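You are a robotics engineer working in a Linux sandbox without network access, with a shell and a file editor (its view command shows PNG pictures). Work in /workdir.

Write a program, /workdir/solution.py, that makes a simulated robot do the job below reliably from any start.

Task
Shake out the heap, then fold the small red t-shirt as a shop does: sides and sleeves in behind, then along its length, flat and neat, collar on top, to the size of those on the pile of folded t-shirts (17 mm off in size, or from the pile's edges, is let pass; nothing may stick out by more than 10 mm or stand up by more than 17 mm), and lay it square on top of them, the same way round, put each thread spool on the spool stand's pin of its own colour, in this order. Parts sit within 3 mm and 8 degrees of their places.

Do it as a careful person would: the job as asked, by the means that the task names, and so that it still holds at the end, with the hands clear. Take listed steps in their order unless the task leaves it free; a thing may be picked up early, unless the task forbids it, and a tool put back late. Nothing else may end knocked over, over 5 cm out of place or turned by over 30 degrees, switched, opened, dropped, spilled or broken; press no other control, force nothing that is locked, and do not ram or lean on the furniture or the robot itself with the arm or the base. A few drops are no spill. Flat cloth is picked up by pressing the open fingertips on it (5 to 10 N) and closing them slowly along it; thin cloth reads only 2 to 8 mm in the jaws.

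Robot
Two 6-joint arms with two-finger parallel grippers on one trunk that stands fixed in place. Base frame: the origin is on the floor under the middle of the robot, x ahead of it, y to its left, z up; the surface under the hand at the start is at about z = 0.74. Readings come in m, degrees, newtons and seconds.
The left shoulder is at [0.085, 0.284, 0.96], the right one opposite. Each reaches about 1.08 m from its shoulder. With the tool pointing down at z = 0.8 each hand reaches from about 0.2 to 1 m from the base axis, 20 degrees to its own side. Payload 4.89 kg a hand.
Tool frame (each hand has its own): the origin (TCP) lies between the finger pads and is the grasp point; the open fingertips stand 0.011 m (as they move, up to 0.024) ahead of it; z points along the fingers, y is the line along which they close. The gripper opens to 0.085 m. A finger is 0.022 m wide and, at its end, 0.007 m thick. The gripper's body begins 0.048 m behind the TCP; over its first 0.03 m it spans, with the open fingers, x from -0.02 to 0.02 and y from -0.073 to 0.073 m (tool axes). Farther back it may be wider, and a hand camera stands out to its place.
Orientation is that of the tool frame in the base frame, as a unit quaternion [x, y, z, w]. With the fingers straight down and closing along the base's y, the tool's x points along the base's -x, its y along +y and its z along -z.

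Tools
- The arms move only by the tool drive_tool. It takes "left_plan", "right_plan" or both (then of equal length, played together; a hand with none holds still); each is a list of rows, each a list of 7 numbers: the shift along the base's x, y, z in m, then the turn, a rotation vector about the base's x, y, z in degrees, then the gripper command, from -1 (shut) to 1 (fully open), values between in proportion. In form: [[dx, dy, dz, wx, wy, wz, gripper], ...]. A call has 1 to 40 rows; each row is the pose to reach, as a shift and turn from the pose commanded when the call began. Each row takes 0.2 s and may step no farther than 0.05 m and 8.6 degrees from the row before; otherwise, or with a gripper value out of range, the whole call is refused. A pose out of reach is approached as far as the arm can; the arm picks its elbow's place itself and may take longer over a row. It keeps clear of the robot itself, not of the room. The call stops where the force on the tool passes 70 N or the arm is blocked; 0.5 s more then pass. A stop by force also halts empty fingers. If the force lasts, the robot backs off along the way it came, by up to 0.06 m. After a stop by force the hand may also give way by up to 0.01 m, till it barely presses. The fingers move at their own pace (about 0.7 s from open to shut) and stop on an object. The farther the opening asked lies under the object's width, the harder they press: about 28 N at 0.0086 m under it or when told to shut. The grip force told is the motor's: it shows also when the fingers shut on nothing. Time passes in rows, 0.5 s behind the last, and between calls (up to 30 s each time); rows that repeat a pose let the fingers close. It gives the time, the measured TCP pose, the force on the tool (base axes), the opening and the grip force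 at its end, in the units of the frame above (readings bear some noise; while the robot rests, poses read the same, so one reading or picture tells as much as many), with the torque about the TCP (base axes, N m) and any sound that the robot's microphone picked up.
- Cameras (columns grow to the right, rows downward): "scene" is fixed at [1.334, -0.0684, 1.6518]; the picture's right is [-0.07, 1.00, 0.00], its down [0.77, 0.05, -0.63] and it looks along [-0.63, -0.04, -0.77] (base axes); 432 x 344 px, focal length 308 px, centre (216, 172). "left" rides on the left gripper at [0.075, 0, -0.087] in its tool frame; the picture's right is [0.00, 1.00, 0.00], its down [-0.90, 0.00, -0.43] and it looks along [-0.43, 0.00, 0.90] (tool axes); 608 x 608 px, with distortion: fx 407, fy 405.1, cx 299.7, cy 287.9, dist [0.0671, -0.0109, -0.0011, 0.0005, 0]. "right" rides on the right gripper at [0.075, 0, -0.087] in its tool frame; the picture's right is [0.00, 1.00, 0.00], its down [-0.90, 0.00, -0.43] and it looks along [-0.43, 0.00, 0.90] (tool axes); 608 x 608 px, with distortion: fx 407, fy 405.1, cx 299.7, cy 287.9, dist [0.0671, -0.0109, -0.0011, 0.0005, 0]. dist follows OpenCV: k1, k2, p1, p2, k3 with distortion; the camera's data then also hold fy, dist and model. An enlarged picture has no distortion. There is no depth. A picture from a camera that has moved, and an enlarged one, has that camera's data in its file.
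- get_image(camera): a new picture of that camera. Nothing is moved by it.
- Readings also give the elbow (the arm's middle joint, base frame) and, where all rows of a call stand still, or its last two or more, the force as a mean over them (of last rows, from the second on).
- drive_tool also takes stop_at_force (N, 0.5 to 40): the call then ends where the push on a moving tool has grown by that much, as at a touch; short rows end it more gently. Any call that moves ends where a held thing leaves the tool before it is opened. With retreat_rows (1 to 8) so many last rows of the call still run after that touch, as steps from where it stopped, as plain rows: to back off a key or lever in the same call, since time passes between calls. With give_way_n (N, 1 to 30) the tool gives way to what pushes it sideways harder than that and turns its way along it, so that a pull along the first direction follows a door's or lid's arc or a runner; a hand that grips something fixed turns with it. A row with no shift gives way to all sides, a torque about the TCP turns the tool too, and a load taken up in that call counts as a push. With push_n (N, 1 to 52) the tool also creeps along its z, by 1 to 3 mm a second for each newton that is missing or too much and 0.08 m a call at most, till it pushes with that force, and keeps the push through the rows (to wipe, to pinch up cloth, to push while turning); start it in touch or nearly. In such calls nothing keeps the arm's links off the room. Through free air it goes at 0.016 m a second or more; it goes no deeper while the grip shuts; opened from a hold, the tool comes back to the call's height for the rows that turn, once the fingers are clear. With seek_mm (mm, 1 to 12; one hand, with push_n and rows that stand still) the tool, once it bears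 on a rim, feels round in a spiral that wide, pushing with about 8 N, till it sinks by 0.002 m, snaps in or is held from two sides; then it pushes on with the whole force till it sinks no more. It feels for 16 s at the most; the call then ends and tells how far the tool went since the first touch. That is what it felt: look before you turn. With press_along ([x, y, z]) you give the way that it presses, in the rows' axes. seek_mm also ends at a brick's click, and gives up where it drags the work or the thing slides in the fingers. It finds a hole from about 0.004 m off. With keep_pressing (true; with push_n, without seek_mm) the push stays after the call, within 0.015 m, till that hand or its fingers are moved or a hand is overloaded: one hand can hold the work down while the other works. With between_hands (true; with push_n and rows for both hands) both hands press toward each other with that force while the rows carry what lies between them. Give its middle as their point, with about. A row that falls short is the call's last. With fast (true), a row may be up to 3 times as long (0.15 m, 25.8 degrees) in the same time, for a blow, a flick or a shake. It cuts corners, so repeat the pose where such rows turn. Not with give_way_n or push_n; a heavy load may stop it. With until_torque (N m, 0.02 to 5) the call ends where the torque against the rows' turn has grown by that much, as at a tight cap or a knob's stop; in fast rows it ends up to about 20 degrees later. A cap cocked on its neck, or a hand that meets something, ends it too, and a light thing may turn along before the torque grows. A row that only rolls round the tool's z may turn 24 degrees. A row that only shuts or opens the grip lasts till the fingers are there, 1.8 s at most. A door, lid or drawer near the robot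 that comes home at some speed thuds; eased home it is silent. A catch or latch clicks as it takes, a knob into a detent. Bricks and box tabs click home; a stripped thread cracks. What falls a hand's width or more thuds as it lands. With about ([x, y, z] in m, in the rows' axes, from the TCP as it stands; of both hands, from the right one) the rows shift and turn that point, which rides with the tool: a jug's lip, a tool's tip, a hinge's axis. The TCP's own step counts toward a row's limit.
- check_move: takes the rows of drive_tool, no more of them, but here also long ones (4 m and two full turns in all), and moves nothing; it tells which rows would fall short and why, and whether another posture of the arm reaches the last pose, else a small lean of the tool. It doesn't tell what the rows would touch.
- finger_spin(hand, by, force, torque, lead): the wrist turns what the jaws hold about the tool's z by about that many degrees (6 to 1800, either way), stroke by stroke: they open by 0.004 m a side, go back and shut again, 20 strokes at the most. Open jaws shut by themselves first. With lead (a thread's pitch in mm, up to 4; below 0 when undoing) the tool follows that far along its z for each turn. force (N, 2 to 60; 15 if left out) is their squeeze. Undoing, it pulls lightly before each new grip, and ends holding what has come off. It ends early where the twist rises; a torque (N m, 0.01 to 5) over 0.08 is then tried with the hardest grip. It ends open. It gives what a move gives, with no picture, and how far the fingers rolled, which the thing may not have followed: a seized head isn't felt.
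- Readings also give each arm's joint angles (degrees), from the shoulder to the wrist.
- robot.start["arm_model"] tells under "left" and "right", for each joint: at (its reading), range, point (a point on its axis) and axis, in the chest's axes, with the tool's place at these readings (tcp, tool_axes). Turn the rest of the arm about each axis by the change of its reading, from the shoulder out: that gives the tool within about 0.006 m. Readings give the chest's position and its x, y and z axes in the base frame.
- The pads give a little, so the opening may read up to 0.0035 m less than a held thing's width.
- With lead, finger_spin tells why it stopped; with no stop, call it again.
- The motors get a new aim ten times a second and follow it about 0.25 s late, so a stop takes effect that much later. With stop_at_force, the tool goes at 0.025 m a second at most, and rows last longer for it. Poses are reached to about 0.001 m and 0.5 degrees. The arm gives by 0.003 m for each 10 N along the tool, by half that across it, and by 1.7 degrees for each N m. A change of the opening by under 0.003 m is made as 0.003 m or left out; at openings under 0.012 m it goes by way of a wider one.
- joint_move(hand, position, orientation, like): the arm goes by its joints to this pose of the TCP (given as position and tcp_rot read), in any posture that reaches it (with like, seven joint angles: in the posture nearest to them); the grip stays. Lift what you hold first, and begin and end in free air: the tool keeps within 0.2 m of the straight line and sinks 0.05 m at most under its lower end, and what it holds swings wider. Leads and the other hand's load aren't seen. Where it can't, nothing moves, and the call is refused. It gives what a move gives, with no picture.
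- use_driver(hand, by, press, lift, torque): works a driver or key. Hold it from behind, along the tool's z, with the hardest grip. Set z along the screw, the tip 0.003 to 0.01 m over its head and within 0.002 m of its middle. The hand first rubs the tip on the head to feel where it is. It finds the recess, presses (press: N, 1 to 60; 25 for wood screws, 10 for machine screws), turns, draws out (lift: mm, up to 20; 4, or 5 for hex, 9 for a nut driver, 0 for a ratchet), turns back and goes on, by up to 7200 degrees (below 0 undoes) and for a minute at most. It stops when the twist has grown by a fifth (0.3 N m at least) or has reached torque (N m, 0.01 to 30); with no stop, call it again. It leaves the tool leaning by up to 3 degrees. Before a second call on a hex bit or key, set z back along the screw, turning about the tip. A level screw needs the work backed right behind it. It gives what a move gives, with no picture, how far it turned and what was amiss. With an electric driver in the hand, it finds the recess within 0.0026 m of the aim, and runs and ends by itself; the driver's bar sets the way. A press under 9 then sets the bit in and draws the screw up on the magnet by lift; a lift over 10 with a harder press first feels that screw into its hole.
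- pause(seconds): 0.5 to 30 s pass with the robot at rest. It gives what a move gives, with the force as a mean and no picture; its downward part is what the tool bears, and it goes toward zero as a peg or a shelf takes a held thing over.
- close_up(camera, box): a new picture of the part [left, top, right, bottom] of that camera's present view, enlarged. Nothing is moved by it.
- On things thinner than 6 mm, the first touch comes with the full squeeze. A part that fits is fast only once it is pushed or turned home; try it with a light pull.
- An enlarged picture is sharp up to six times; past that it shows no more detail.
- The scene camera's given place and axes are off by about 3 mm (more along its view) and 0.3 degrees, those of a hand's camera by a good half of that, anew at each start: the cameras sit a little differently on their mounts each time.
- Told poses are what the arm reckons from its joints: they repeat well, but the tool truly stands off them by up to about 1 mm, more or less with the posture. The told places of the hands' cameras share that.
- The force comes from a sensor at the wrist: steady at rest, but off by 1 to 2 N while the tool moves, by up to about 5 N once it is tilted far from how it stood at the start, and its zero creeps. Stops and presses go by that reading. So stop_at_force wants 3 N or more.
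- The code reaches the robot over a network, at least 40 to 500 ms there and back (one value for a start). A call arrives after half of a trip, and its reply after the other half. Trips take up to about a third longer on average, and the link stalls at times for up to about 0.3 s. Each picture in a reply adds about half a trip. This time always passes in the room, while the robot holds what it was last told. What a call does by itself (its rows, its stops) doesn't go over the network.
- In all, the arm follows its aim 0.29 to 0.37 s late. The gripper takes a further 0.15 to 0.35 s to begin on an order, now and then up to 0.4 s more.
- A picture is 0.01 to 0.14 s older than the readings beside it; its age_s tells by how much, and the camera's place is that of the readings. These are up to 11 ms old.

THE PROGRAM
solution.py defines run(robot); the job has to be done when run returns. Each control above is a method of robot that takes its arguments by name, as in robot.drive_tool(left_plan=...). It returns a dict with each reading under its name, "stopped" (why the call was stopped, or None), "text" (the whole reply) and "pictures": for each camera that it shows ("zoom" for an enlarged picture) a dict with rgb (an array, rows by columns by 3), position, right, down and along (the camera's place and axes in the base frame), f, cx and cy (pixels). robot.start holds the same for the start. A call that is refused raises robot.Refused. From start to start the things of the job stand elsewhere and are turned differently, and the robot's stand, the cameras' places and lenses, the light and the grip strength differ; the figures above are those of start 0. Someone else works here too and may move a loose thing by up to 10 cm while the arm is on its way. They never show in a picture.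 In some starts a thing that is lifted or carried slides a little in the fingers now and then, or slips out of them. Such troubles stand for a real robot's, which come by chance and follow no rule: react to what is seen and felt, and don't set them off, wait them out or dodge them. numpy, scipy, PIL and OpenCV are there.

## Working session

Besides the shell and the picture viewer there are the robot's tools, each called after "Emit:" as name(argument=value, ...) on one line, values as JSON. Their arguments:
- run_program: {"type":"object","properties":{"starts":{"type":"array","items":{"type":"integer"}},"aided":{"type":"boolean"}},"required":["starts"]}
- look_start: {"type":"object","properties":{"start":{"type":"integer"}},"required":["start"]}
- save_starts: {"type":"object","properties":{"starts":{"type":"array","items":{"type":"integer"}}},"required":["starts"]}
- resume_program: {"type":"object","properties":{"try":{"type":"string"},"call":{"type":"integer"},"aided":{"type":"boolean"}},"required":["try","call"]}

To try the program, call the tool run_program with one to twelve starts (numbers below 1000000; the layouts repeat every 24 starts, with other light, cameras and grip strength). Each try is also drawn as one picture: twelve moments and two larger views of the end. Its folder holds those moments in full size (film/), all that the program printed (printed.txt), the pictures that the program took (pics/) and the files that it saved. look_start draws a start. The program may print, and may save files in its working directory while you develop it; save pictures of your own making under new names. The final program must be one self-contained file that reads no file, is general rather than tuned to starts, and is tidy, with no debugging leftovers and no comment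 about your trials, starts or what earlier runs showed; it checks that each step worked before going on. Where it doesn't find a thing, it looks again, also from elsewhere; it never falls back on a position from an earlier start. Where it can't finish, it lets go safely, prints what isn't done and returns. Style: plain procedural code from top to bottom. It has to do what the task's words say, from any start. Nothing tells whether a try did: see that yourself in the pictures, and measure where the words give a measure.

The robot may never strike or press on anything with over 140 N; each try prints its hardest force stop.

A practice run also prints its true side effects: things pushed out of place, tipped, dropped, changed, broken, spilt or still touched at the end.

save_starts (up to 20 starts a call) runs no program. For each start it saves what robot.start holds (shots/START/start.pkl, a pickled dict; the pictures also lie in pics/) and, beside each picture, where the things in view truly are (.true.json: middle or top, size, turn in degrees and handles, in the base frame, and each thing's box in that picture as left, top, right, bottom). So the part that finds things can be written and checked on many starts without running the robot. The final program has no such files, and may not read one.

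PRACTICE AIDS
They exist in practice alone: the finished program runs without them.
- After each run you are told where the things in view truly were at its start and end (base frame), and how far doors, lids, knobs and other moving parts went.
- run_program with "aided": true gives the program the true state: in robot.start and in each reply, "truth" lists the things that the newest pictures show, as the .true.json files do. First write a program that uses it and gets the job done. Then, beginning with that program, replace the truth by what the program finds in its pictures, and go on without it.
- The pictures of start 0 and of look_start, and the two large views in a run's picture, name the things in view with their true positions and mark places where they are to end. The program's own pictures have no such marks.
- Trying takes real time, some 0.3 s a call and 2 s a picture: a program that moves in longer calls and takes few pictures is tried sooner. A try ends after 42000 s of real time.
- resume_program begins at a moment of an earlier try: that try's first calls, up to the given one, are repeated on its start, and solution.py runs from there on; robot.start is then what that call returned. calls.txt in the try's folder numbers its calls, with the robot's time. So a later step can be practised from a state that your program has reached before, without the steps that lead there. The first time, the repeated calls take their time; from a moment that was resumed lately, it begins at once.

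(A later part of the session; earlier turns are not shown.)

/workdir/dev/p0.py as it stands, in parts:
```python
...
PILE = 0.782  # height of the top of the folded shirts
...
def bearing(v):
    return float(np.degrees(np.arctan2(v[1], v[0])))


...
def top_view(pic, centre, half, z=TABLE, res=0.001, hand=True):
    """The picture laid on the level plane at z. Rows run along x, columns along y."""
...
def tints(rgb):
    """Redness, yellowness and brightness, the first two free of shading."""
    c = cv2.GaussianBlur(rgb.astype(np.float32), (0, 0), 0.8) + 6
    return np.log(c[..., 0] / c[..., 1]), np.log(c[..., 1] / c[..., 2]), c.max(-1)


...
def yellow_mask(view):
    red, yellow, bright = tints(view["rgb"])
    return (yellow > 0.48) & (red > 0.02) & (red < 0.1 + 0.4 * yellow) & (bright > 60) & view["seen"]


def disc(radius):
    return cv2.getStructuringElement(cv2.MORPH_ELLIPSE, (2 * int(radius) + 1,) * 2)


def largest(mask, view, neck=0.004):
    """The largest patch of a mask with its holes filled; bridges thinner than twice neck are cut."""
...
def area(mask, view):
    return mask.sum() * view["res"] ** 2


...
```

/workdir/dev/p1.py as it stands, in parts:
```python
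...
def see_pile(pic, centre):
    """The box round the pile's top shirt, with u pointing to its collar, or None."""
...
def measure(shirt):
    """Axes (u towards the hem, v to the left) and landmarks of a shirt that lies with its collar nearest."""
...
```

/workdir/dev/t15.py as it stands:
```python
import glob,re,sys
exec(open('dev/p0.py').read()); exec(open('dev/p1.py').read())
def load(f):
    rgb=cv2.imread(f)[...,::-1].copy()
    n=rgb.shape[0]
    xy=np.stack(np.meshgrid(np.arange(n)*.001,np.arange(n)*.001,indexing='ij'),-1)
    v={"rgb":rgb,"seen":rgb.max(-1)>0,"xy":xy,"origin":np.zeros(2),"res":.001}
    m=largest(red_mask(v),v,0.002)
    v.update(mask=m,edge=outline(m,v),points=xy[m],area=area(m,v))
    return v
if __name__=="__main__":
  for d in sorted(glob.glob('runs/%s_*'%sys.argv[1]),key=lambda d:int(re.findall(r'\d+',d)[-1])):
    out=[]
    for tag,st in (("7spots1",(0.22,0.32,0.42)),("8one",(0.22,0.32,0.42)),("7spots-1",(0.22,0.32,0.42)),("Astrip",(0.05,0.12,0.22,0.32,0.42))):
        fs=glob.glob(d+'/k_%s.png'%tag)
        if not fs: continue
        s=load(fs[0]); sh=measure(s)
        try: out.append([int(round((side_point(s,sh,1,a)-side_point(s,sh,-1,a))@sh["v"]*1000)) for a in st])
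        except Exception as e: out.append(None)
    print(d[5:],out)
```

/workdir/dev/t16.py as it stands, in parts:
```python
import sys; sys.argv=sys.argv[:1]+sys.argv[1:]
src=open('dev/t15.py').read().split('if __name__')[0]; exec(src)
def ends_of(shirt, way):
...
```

View /workdir/view/m.png

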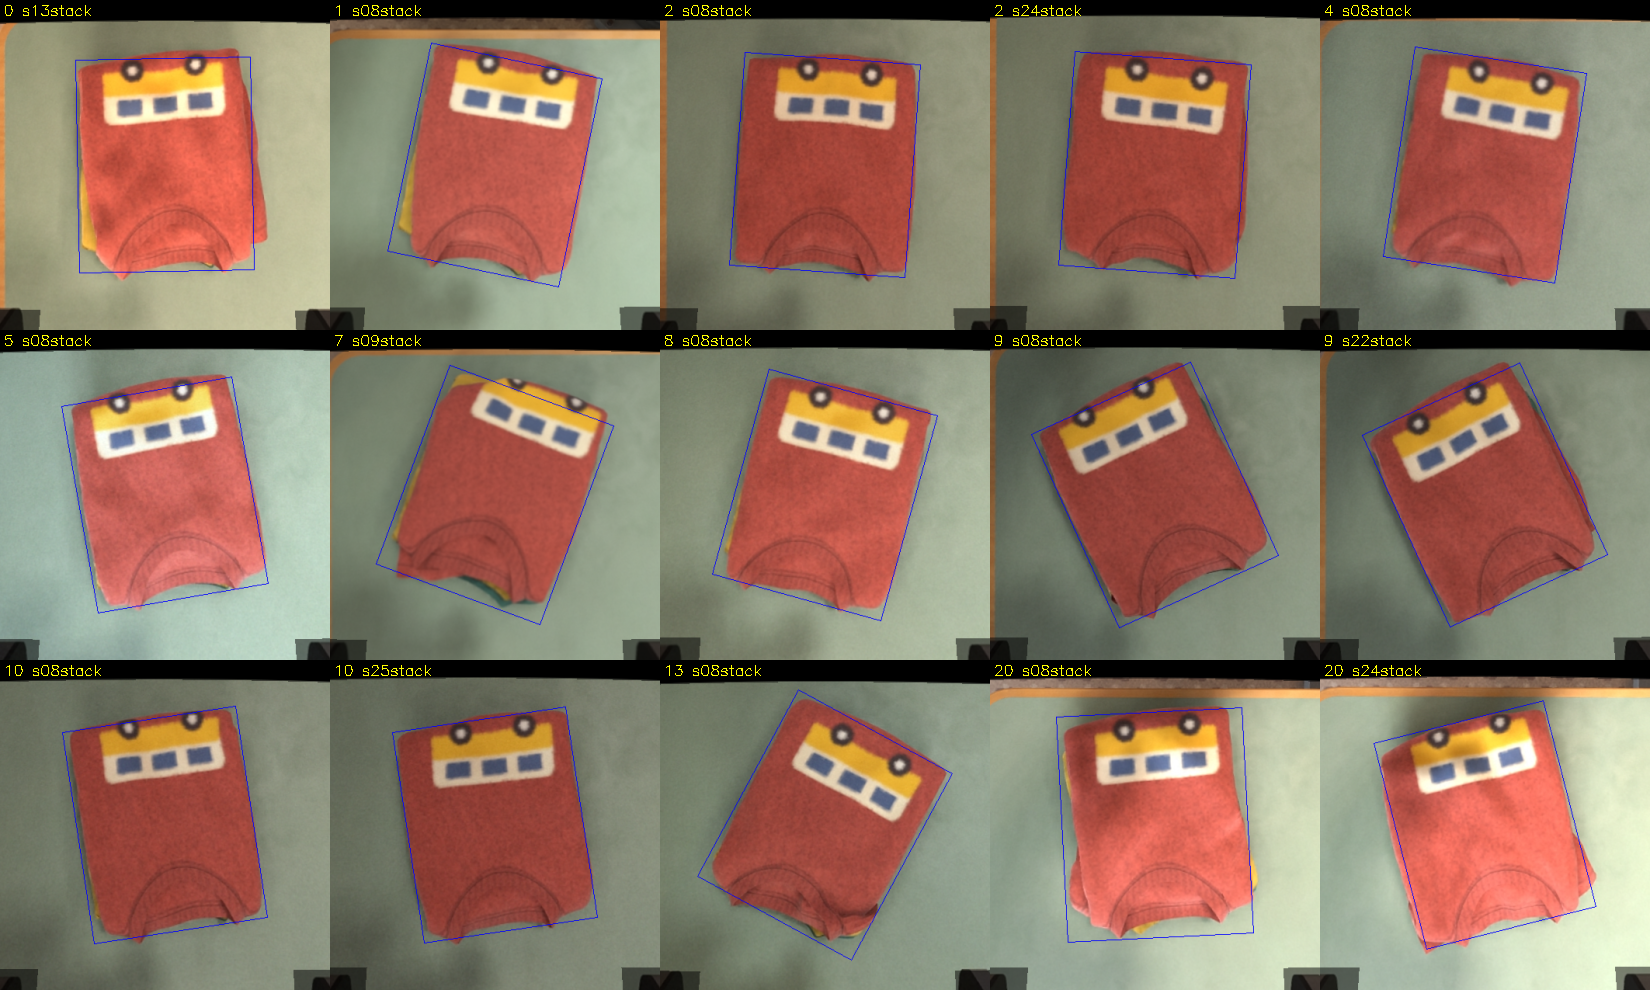

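```bash
cd /workdir; grep "^#54 " runs/023_start3/log.txt | cut -c150-; grep -h -o -E "\] +[a-z].*$" runs/023_*/log.txt | grep -v -E "neck|open|cuff|size|over|collar|hem|creases|top" | cut -c1-150 | sed -E 's/[0-9.]+/N/g' | sort | uniq -c | sort -rn | head; grep -n -B3 -A1 -E "force (on|pass)|70" runs/023_start7/log.txt | grep -E "stopp|force" | cut -c1-330; grep -v "^#" runs/023_start7/log.txt | grep -v TRUTH | sed -n '3,22p' | cut -c1-200; python3 dev/grid.py 023 "s0[345][fp]*,7spots1,8one,Astrip" 6 300 0.85 7,4,0,13
```

```text
ht hand out of reach, approached as far as the arm can: row 4 (row 4: the arm would meet the other arm; short by 0.012 m and 0.0 degrees)
    125 ] w=N F=[N, N, N] 
    117 ] w=N F=[-N, -N, N] 
    112 ] w=N F=[-N, N, N] 
     87 ] w=N F=[N, -N, N] 
     70 ] w=N F=[N, -N, N] r[N, -N, N] w=N F=[N, N, N] 
     68 ] w=N F=[N, N, -N] 
     54 ] w=N F=[-N, N, N] r[N, -N, N] w=N F=[-N, -N, N] 
     50 ] w=N F=[-N, N, N] r[N, -N, N] w=N F=[-N, N, N] 
     49 ] w=N F=[N, N, N] r[N, -N, N] w=N F=[N, N, N] 
     49 ] w=N F=[N, -N, -N] 
190:#130 drive_tool t=331.5 real=65 rows=10 l[0.6444, 0.0672, 1.213] w=0.0053 F=[-0.4, -2.8, -1.4] r[0.6442, -0.2852, 1.2133] w=0.0032 F=[0.3, 1.9, 0.2] stopped in row 5 (right hand): the force on the tool changed by as much as was asked; the commanded pose now lies on the row's line, as far along as the tool got
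225:#156 drive_tool t=396.5 real=52 rows=9 l[0.6459, 0.089, 1.2126] w=0.0035 F=[-0.1, -3.0, -0.6] r[0.646, -0.3074, 1.2132] w=0.0027 F=[0.0, 2.7, 0.3] stopped in row 7 (left hand): the force on the tool changed by as much as was asked; the commanded pose now lies on the row's line, as far along as the tool got
280:#196 drive_tool t=482.0 real=2 rows=6 l[0.6763, -0.0021, 0.8008] w=0.0348 F=[-0.1, -0.3, -0.9] r[0.4002, -0.323, 0.8035] w=0.0352 F=[-0.2, -0.1, 0.7] stops so far: 1, the hardest at 70 N stopped in row 5 (right hand): the force on the tool passed its limit at 70 N (the readings are from after the stop); the commanded pose is
289:#202 drive_tool t=492.9 real=39 rows=10 l[0.6681, 0.0222, 0.8761] w=0.0015 F=[0.0, -0.3, -1.0] r[0.4584, -0.3154, 0.8748] w=0.0005 F=[0.0, 0.1, 0.3] stops so far: 1, the hardest at 70 N stopped in row 4 (right hand): the held thing left the tool; the commanded pose is now the measured one
356:#253 drive_tool t=613.2 real=56 rows=8 l[0.6447, 0.0822, 1.2141] w=0.0035 F=[0.0, -3.6, -0.9] r[0.6449, -0.2998, 1.2137] w=0.0027 F=[-0.1, 2.7, 0.2] stops so far: 1, the hardest at 70 N stopped in row 5 (left hand): the force on the tool changed by as much as was asked; the commanded pose now lies on the row's line, as far a
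372:#265 drive_tool t=643.4 real=42 rows=10 l[0.644, 0.0597, 1.2149] w=0.0020 F=[-0.1, -3.0, -0.7] r[0.6446, -0.2781, 1.2134] w=0.0025 F=[0.3, 2.4, 0.0] stops so far: 1, the hardest at 70 N stopped in row 4 (right hand): the force on the tool changed by as much as was asked; the commanded pose now lies on the row's line, as far 
        0.        ,  0.085     ])}, 'near': np.float64(0.27599999999999997), 'right': np.float64(-0.3429145321976726), 'left': np.float64(0.14108546780232745), 'collar': array([ 0.345     , -0.1089145
held {'right': (0.0025, 2.7)}
held {'left': (0.0032, 0.4), 'right': (0.0045, 0.3)}
stretched 0.45799999999999996
hem width 0.3230386973723118 area 0.100205 print None
held {'left': (0.004, 3.4), 'right': (0.0073, 3.3)}
flat? [ 0.145  0.443  0.326  3.22  -0.444  0.243  0.195]
STEPS ['heaped', 'dragged', 'hung', 'laid']
held {'left': (0.002, 3.1), 'right': (0.0025, 3.7)}
flat? [0.148 0.443 0.326 4.521 0.763 0.249 0.216]
shape left [0.4425 0.3262 4.5214 0.7628 0.1483] collar [-0.014 -0.027] cuff {'left': [0.107, 0.249], 'right': [0.118, -0.216]}
held {'right': (0.0025, 2.8)}
held {'left': (0.0032, 2.7)}
strip? [0.4442 0.2294 0.2531 0.1031]
shift 0.11399999999999999 0.126
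held {'left': (0.0047, 4.3), 'right': (0.0032, 3.7)}
strip? [0.4389 0.2346 0.2531 0.1073]
shape right [0.4389 0.2346 2.1996 0.5845 0.1073] collar [-0.015  0.066] cuff {'left': [0.02, 0.126], 'right': [0.114, -0.209]}
held {'left': (0.0027, 3.1)}
held {'right': (0.004, 3.1)}
```

View /workdir/view/m.png

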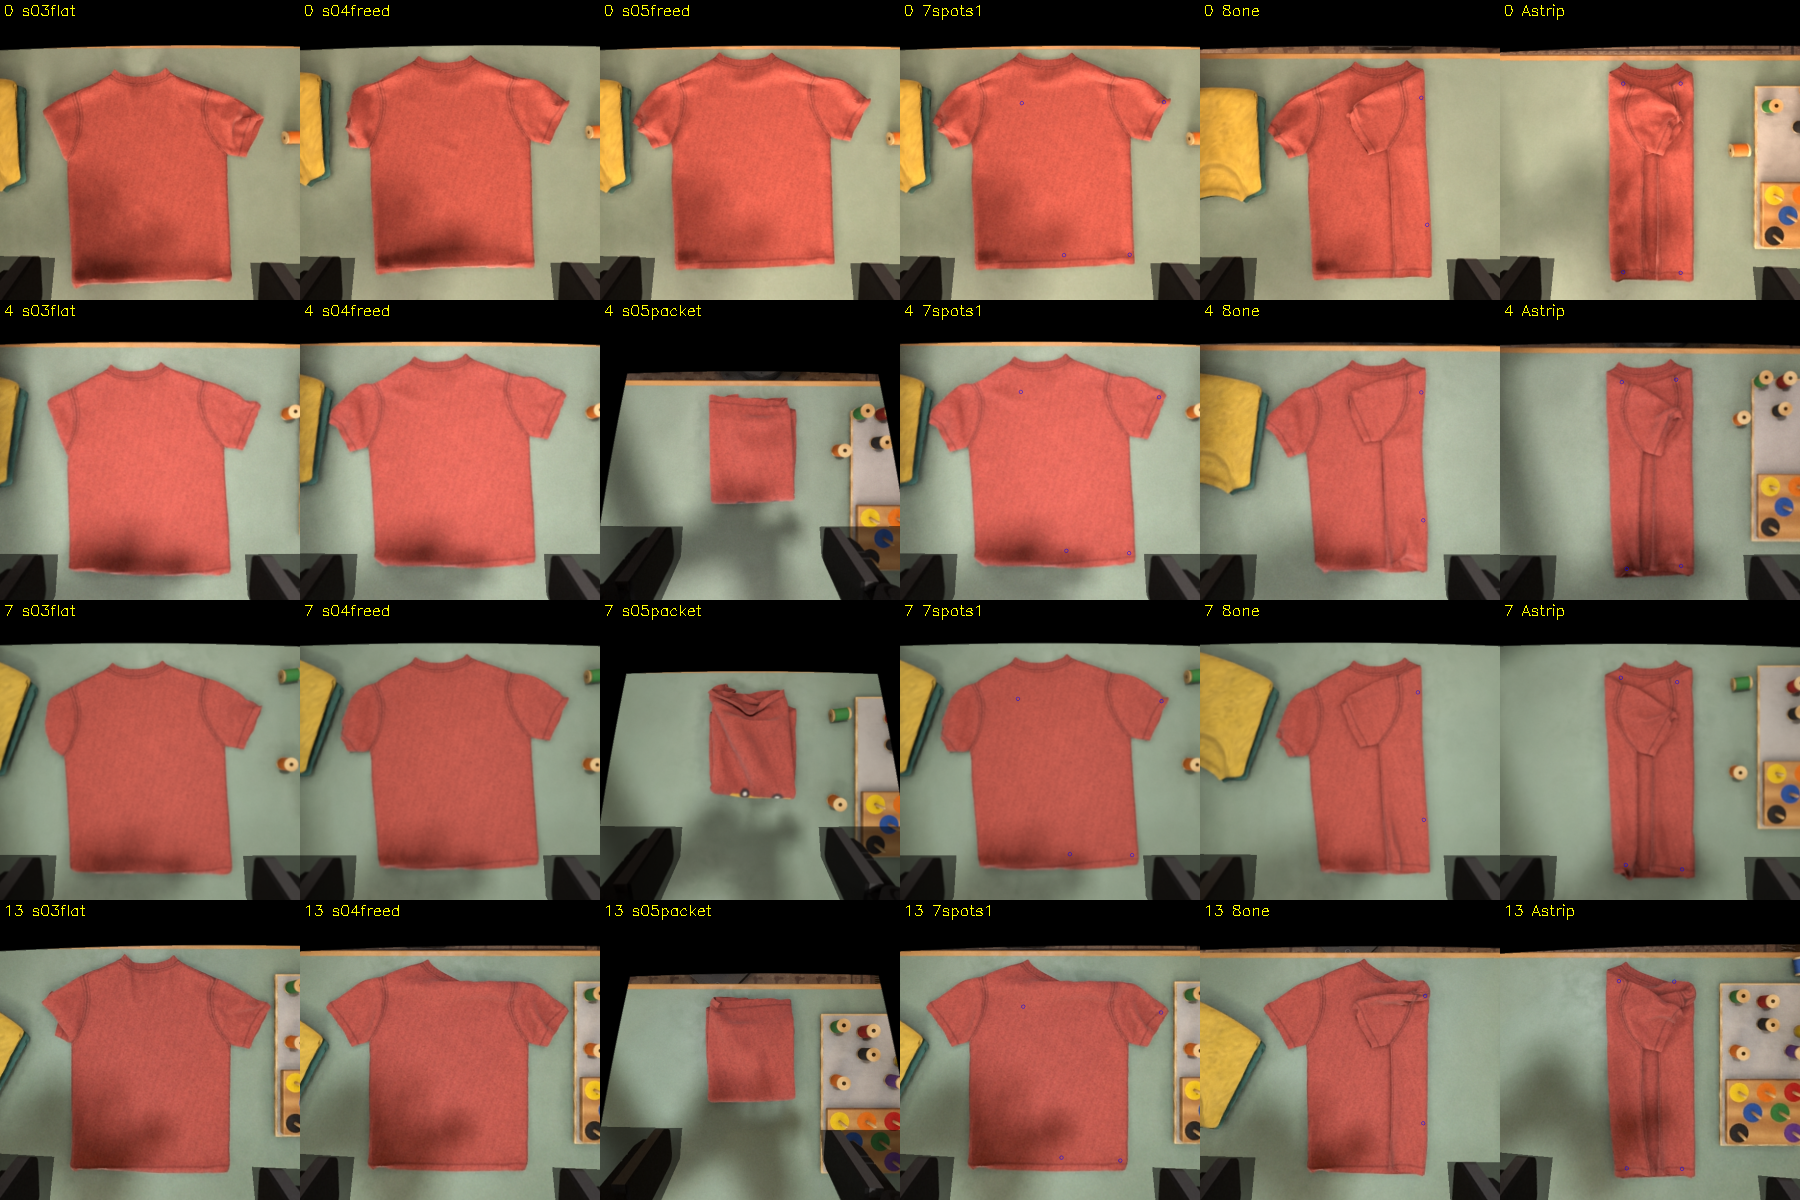

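```bash
cd /workdir; cat > dev/seq.py <<'E'
import glob,re,cv2,numpy as np,sys
rows=[];S=int(sys.argv[3]) if len(sys.argv)>3 else 125; N=2000//S
for n in sys.argv[2].split(','):
    fs=[f for f in sorted(glob.glob('runs/%s_start%s/k_s*.png'%(sys.argv[1],n))) if re.search('shake|hem|flat|freed',f)]
    first=[i for i,f in enumerate(fs) if 'freed' in f][0]
    while first<len(fs) and 'freed' in fs[first]: first+=1
    ims=[]
    for f in fs[first:]:
        im=cv2.imread(f); m=(im[...,0]==255)&(im[...,2]==0); im[cv2.dilate(m.astype(np.uint8),np.ones((15,15)))>0]=(255,0,0)
        im=cv2.resize(im[60:660,60:660],(S,S),interpolation=cv2.INTER_AREA); cv2.putText(im,n+' '+f.split('k_s')[-1][:5],(2,11),0,0.4,(0,255,255),1); ims.append(im)
    while len(ims)%N: ims.append(ims[0]*0)
    rows+=[np.hstack(ims[i:i+N]) for i in range(0,len(ims),N)]
cv2.imwrite('view/m.png',np.vstack(rows))
E
python3 dev/seq.py 023 0,1,2,4,5,7,8,9,10,13,20 142
```

```text
(no output)
```

View /workdir/view/m.png

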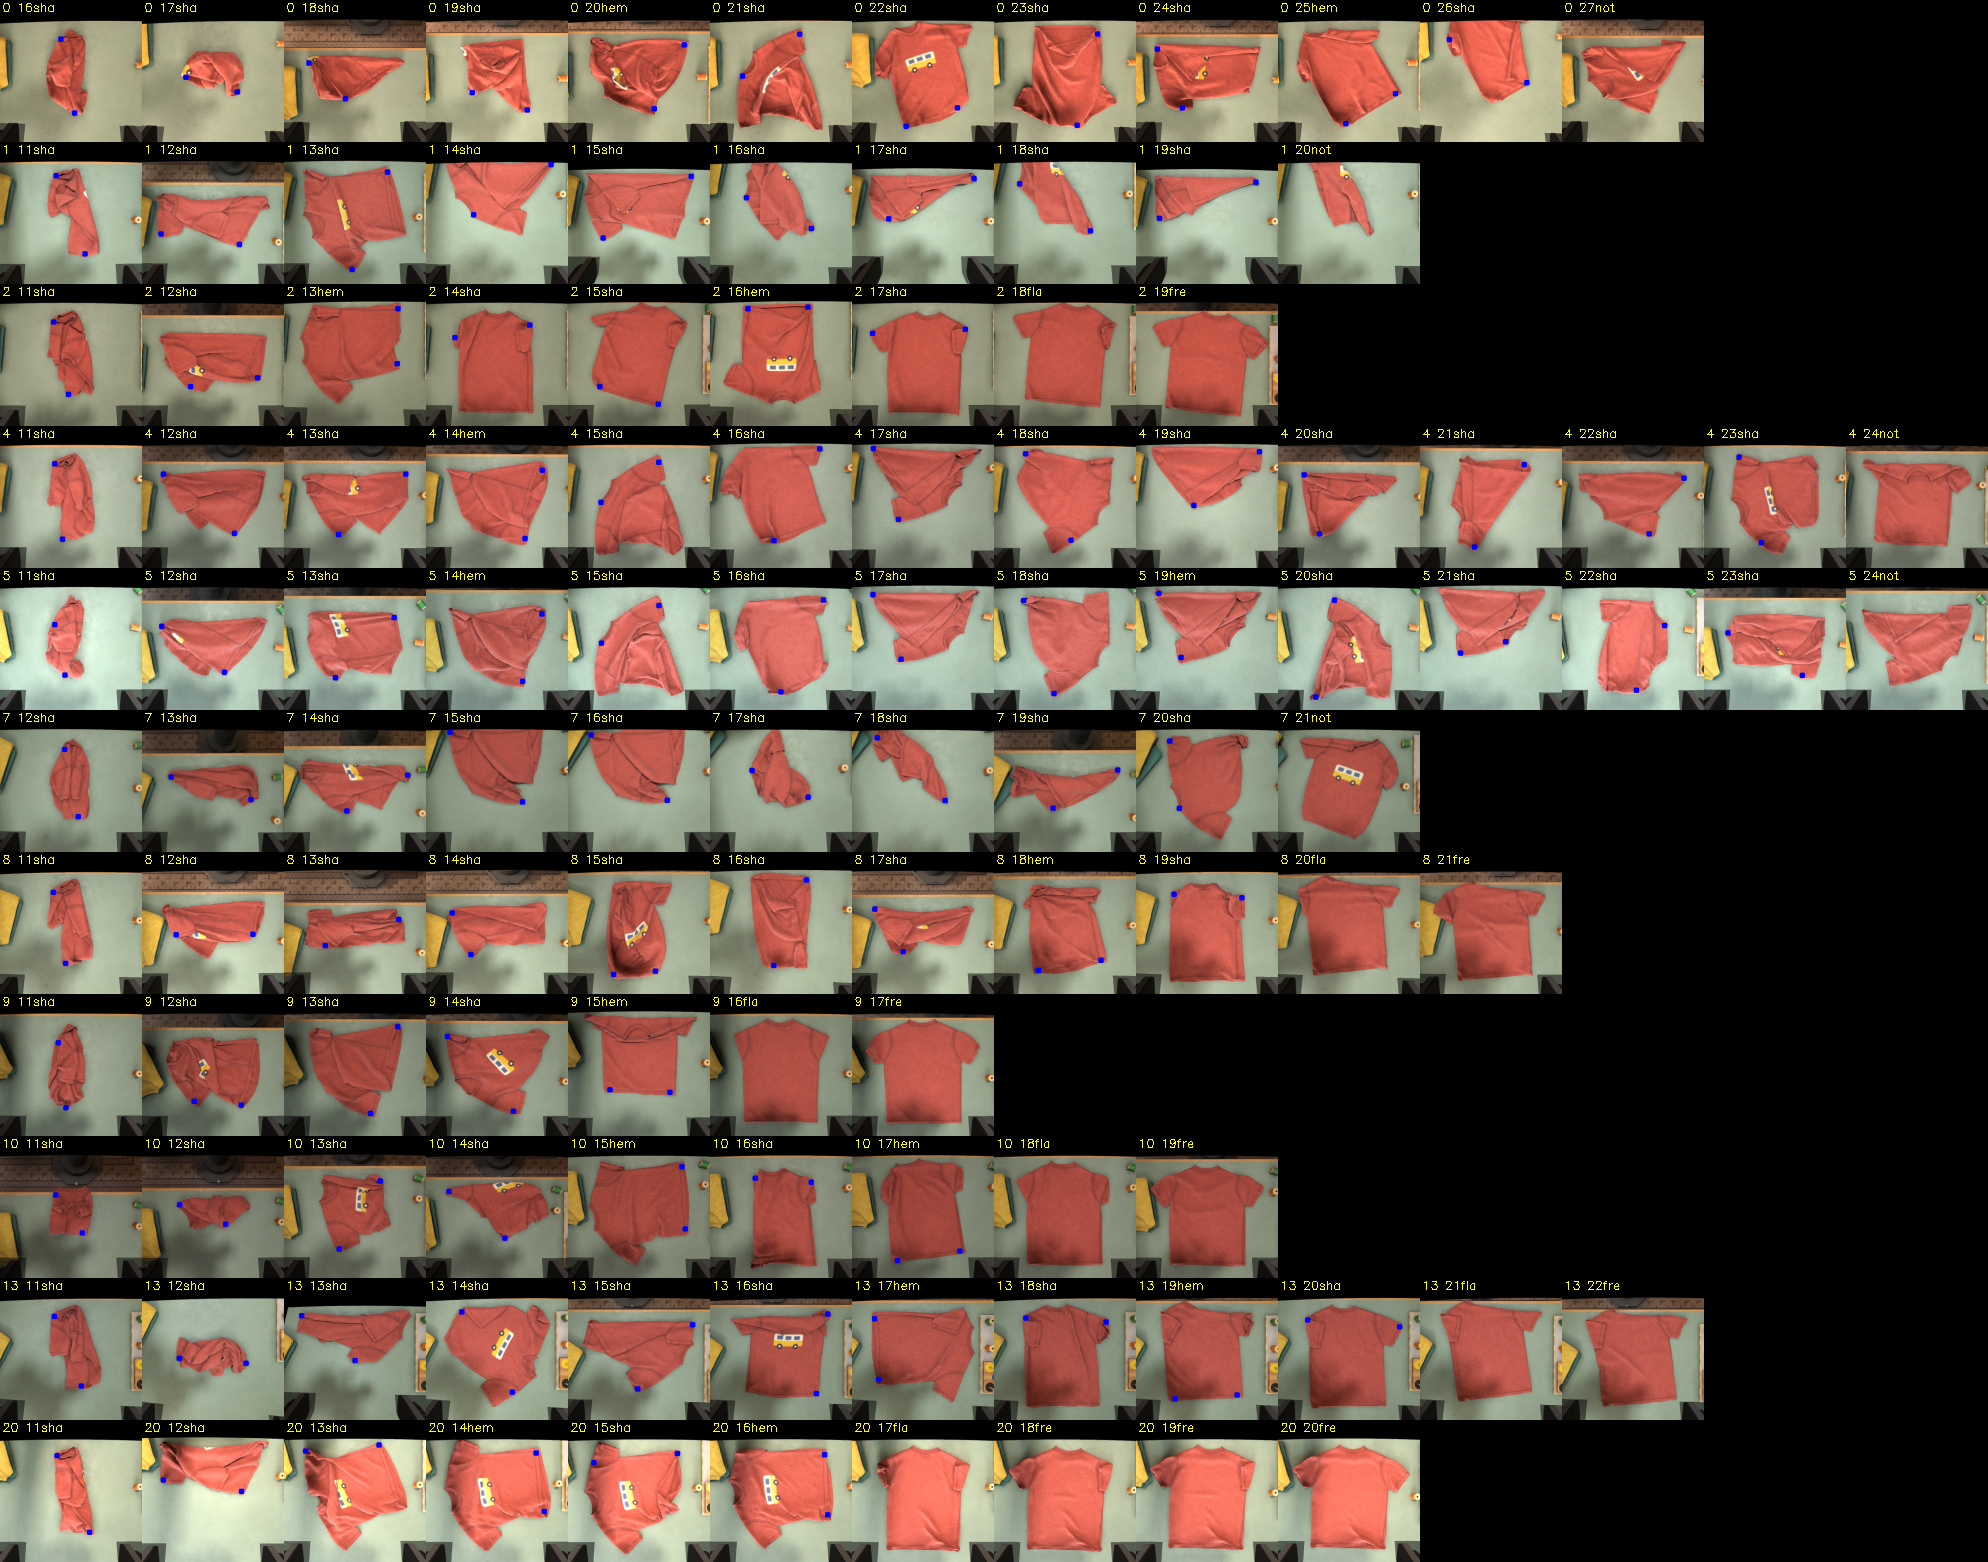

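```bash
cd /workdir; ls runs/023_start20/pics | head -60 | tr '\n' ' '; grep -n -A3 "^packet" runs/023_start20/log.txt | cut -c1-130 | head -4; cat > dev/t17.py <<'E'
src=open('dev/t15.py').read().split('if __name__')[0]; exec(src)
for d in sorted(glob.glob('runs/02[13]_*')):
  out=[]
  for f in sorted(glob.glob(d+'/k_s*.png')):
    if not re.search('\dflat|freed',f): continue
    s=load(f); sh=measure(s); e=s["edge"]-sh["collar"]; a,b=e@sh["u"],e@sh["v"]
    t=[]
    for side in (1,-1):
        k=np.flatnonzero((side*b>0.015)&(side*b<0.12)); i=k[a[k].argmin()]; t.append((a[i],b[i]))
    notch=a[np.abs(b-(t[0][1]+t[1][1])/2)<0.004].min()-(t[0][0]+t[1][0])/2
    out.append('%s da%d c%d w%d n%d'%(f.split('k_s')[-1][:4],(t[0][0]-t[1][0])*1000,(t[0][1]+t[1][1])*500,(t[0][1]-t[1][1])*1000,notch*1000))
  print(d[7:].replace('_start',':'),' | '.join(out))
E
python3 dev/t17.py 2>/dev/null; cat dev/cam.py | head -30
```

```text
000_left.json 000_left.png 000_right.json 000_right.png 000_scene.json 000_scene.png 001_scene.json 001_scene.png 004_right.json 004_right.png 007_right.json 007_right.png 010_right.json 010_right.png 012_right.json 012_right.png 015_right.json 015_right.png 024_right.json 024_right.png 038_right.json 038_right.png 051_right.json 051_right.png 061_right.json 061_right.png 078_right.json 078_right.png 087_right.json 087_right.png 103_right.json 103_right.png 112_right.json 112_right.png 114_right.json 114_right.png 116_right.json 116_right.png 122_zoom.json 122_zoom.png 127_right.json 127_right.png 133_right.json 133_right.png 134_zoom.json 134_zoom.png 139_right.json 139_right.png 141_right.json 141_right.png 143_right.json 143_right.png 149_zoom.json 149_zoom.png 153_right.json 153_right.png 165_right.json 165_right.png 176_right.json 176_right.png 124:packet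 [ 0.2203  0.1786 -3.2048  0.0366]
125-#86 drive_tool t=207.7 real=3 rows=11 r[0.4422, -0.6865, 1.0789] w=0.0851 F=[0.2, -0.1, 0.4] 
126-#87 get_image t=None real=1 {'camera': 'right'}
127-   TRUTH own [[0.337, -0.226, 0.742], [0.328, -0.25, 0.75], [0.448, -0.174, 0.752], [0.432, -0.274, 0.753]] neck [0.351, -0.22
1:11 03fl da0 c-4 w102 n13 | 04fr da0 c-5 w102 n14 | 05fr da0 c-5 w100 n12
1:12 03fl da0 c-3 w102 n15 | 04fr da2 c-7 w104 n14
1:14 03fl da1 c-2 w99 n17 | 04fr da-2 c-10 w101 n15
1:15 03fl da2 c-4 w102 n14 | 04fr da3 c-6 w103 n16
1:16 03fl da5 c-5 w99 n17 | 04fr da4 c-4 w102 n16
1:17 03fl da-1 c-3 w101 n14 | 04fr da1 c-3 w103 n13
1:18 03fl da0 c-4 w103 n14 | 04fr da2 c-4 w103 n13
1:19 03fl da-1 c-7 w100 n13 | 04fr da-1 c-6 w103 n12 | 05fr da13 c-11 w97 n10 | 06fr da7 c-11 w100 n7
1:21 03fl da0 c-4 w101 n13 | 04fr da4 c-4 w102 n14
1:22 03fl da2 c-5 w102 n16 | 04fr da5 c-1 w104 n14
1:23 03fl da0 c-3 w99 n14 | 04fr da1 c-4 w103 n12 | 05fr da1 c-3 w103 n13 | 06fr da-1 c-3 w103 n12
1:6 03fl da0 c-1 w101 n14 | 04fr da1 c-4 w100 n15
3:0 03fl da2 c-2 w103 n16 | 04fr da2 c-3 w104 n13 | 05fr da4 c-4 w105 n13
3:1 03fl da1 c-5 w100 n16 | 04fr da1 c-4 w103 n14
3:10 03fl da0 c-4 w102 n15 | 04fr da0 c-4 w103 n12 | 18fl da5 c-3 w97 n12 | 19fr da3 c-2 w96 n11
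3:13 03fl da1 c-4 w100 n16 | 04fr da40 c-13 w58 n1 | 21fl da39 c-23 w78 n9 | 22fr da37 c-27 w85 n8
3:2 03fl da1 c-1 w102 n13 | 04fr da1 c-2 w105 n12 | 18fl da0 c22 w94 n13 | 19fr da5 c17 w100 n16
3:20 03fl da1 c-9 w100 n15 | 04fr da1 c-8 w101 n13 | 17fl da8 c8 w102 n14 | 18fr da8 c9 w104 n15 | 19fr da6 c7 w103 n16 | 20fr da4 c5 w103 n16
3:3 03fl da3 c-4 w99 n14 | 04fr da1 c-7 w103 n13 | 05fl da0 c-7 w105 n13 | 06fr da30 c-17 w68 n12 | 07fr da33 c-16 w69 n9 | 08fr da21 c16 w204 n11
3:4 03fl da0 c-10 w101 n14 | 04fr da0 c-8 w104 n12
3:5 03fl da1 c-4 w99 n13 | 04fr da2 c-5 w100 n13
3:7 03fl da1 c-5 w100 n13 | 04fr da2 c-2 w104 n13
3:8 03fl da5 c-8 w98 n14 | 04fr da1 c-16 w102 n12 | 20fl da41 c-24 w79 n10 | 21fr da37 c-23 w77 n6
3:9 03fl da0 c-5 w104 n13 | 04fr da0 c-5 w105 n12 | 16fl da0 c-4 w106 n17 | 17fr da0 c-1 w105 n15
import numpy as np, cv2, json


def project(pic, pts):
    d = np.asarray(pts, float) - pic["position"]
    z = d @ pic["along"]
    z = np.where(z > 1e-3, z, np.nan)
    x, y = d @ pic["right"] / z, d @ pic["down"] / z
    if pic.get("dist") is not None:
        k1, k2, p1, p2, k3 = pic["dist"]
        r2 = np.minimum(x * x + y * y, 2.5)
        k = 1 + r2 * (k1 + r2 * (k2 + r2 * k3))
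        x, y = x * k + 2 * p1 * x * y + p2 * (r2 + 2 * x * x), y * k + p1 * (r2 + 2 * y * y) + 2 * p2 * x * y
    return np.stack([pic["cx"] + pic["f"] * x, pic["cy"] + pic.get("fy", pic["f"]) * y], -1)


def topview(pic, x0, x1, y0, y1, res=0.002, z=0.74):
    X, Y = np.meshgrid(np.arange(x0, x1, res), np.arange(y0, y1, res), indexing="ij")
    uv = np.nan_to_num(project(pic, np.stack([X, Y, np.full_like(X, z)], -1)), nan=-99).astype(np.float32)
    return cv2.remap(pic["rgb"], uv[..., 0], uv[..., 1], cv2.INTER_LINEAR)


def load(path):
    p = {k: (np.array(v) if isinstance(v, list) else v) for k, v in json.load(open(path + ".json")).items()}
    p["rgb"] = cv2.imread(path + ".png")[..., ::-1].copy()
    return p
```

```bash
cd /workdir; cat > dev/t18.py <<'E'
import sys; sys.path.insert(0,'dev'); import cam,json,glob,re
exec(open('dev/p0.py').read()); exec(open('dev/p1.py').read())
P=json.load(open('dev/piles.json')); ims=[]
for f in ('012','114'):
    pic=cam.load('runs/023_start20/pics/%s_right'%f); c=np.array(P['20'][:2])
    v=top_view(pic,c,0.24,PILE-0.007); m=yellow_mask(v); big=largest(m,v,0.006)
    ims+=[v['rgb'][...,::-1],np.dstack([m*120,m*120+big*120,m*120]).astype(np.uint8)]
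    print(see_pile(pic,c))
cv2.imwrite('view/m.png',cv2.resize(np.hstack(ims),None,fx=0.7,fy=0.7,interpolation=cv2.INTER_AREA))
E
python3 dev/t18.py
```

```text
{'centre': array([ 0.39006325, -0.69044227]), 'u': array([0.96855508, 0.24879921]), 'v': array([-0.24879921,  0.96855508]), 'length': np.float64(0.2182269768226989), 'width': np.float64(0.17995573009097166)}
{'centre': array([ 0.39009387, -0.69532444]), 'u': array([0.99900823, 0.04452595]), 'v': array([-0.04452595,  0.99900823]), 'length': np.float64(0.23218442853946752), 'width': np.float64(0.1909134095411109)}
```

View /workdir/view/m.png

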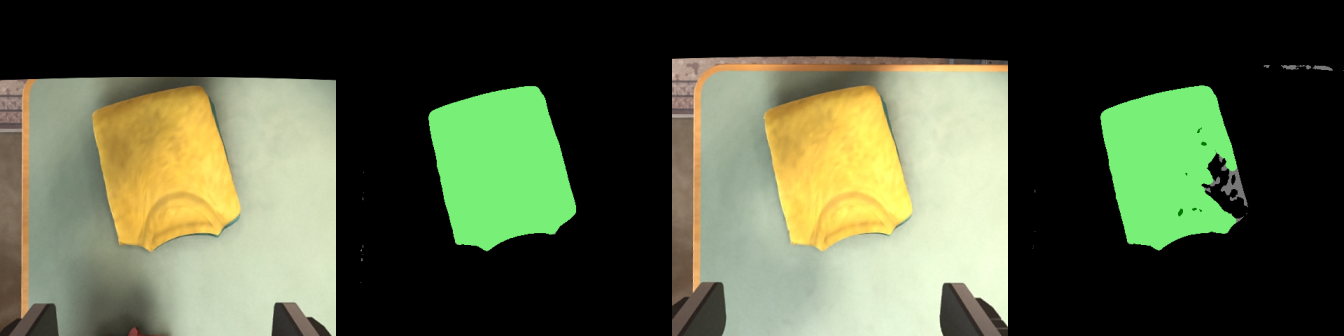

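```bash
cd /workdir; cat > dev/t19.py <<'E'
import sys; sys.path.insert(0,'dev'); import cam,json,glob,re
exec(open('dev/p0.py').read().replace('(red > 0.02) &','(red > -0.04) &')); exec(open('dev/p1.py').read())
P=json.load(open('dev/piles.json'))
for d in sorted(glob.glob('runs/023_*')):
    n=d.split('start')[1]; c=np.array(P[n][:2]); out=[]
    for f in sorted(glob.glob(d+'/pics/*_right.json'))[1:18]:
        pic=cam.load(f[:-5])
        if np.linalg.norm(pic['position'][:2]-c)>0.08 or abs(pic['position'][2]-1.19)>0.02: continue
        v=top_view(pic,c,0.24,PILE-0.007); big=largest(yellow_mask(v),v,0.006); p=see_pile(pic,c)
        if p is None: continue
        r,y,b=tints(v['rgb']); inner=cv2.erode(big.astype(np.uint8),disc(4))>0
        out.append('%d,%d %.1f° %dx%d f%.2f y%.2f'%(*(p['centre']-c)*1000,bearing(p['u'])-P[n][2],p['length']*1000,p['width']*1000,area(big,v)/p['length']/p['width'],y[inner].min()))
    print(n,' | '.join(out[1:]))
E
python3 dev/t19.py; python3 - <<'E'
import pickle,numpy as np
s=pickle.load(open('/workdir/shots/3/start.pkl','rb')); print(s['arm_model']['left'])
E
```

```text
0 1,-1 1.2° 220x180 f0.92 y0.81 | -3,-1 1.2° 220x180 f0.92 y0.82 | -3,-1 1.3° 219x180 f0.92 y0.81
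1 -2,0 1.2° 219x180 f0.92 y0.79 | -1,1 1.2° 219x180 f0.92 y0.75 | -2,1 1.2° 219x180 f0.92 y0.76
10 0,0 0.6° 219x180 f0.92 y0.78 | -1,0 0.6° 220x181 f0.92 y0.74 | -2,0 0.6° 219x180 f0.92 y0.74
13 3,0 0.5° 218x180 f0.92 y0.79 | -2,-4 0.7° 218x179 f0.92 y0.75 | -2,-3 0.7° 218x179 f0.92 y0.74
2 2,2 0.8° 220x181 f0.92 y0.77 | 2,-2 0.9° 221x181 f0.92 y0.77 | 2,-3 0.8° 220x181 f0.92 y0.76
20 3,0 0.3° 219x180 f0.92 y0.69 | 0,-4 0.4° 218x179 f0.93 y0.73 | 0,-4 0.4° 218x179 f0.92 y0.68
3 0,0 1.3° 218x180 f0.92 y0.75 | -1,0 1.3° 218x180 f0.92 y0.72
4 3,0 1.3° 218x179 f0.92 y0.72 | 0,-4 1.3° 218x179 f0.92 y0.74 | 0,-3 1.3° 217x179 f0.92 y0.71
5 0,0 0.9° 217x178 f0.92 y0.65 | 0,-1 0.9° 217x177 f0.92 y0.66 | -1,-1 0.9° 216x178 f0.92 y0.63
7 0,0 1.0° 218x180 f0.92 y0.77 | -2,-1 1.2° 220x180 f0.92 y0.75 | 1,-5 -2.3° 219x180 f0.92 y0.74
8 1,0 1.4° 219x180 f0.92 y0.79 | -1,-3 1.5° 220x180 f0.92 y0.77 | -1,-3 1.4° 219x180 f0.92 y0.77
9 3,0 0.5° 217x179 f0.92 y0.73 | 0,-3 0.6° 218x179 f0.92 y0.73 | 0,-3 0.6° 218x179 f0.92 y0.72
{'at': [-13.64, 5.15, 0.0, 93.03, 98.2, 90.01, -13.64], 'range': [[-170.0, 170.0], [-95.0, 112.0], [0.0, 0.0], [2.0, 164.0], [-66.0, 273.0], [-170.0, 170.0], [-175.0, 175.0]], 'point': [[0.06, 0.42, 0.0], [0.0925, 0.2859, 0.0], [0.0925, 0.2859, 0.0], [0.0987, 0.4222, 0.4233], [0.4758, 0.5137, 0.3675], [0.5058, 0.3903, 0.3675], [0.603, 0.4139, 0.2675]], 'axis': [[0.0, 0.0, -1.0], [-0.2358, 0.9718, 0.0], [0.0, 0.0, 0.0], [-0.2358, 0.9718, 0.0], [0.2358, -0.9718, 0.0], [0.9718, 0.2358, 0.0003], [-0.0002, -0.0003, 1.0]], 'slides': [False, False, False, False, False, False, False], 'tcp': [0.603, 0.4139, 0.1255], 'tool_axes': [[-1.0, -0.0001, -0.0002], [-0.0001, 1.0, 0.0003], [0.0002, 0.0003, -1.0]]}
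```

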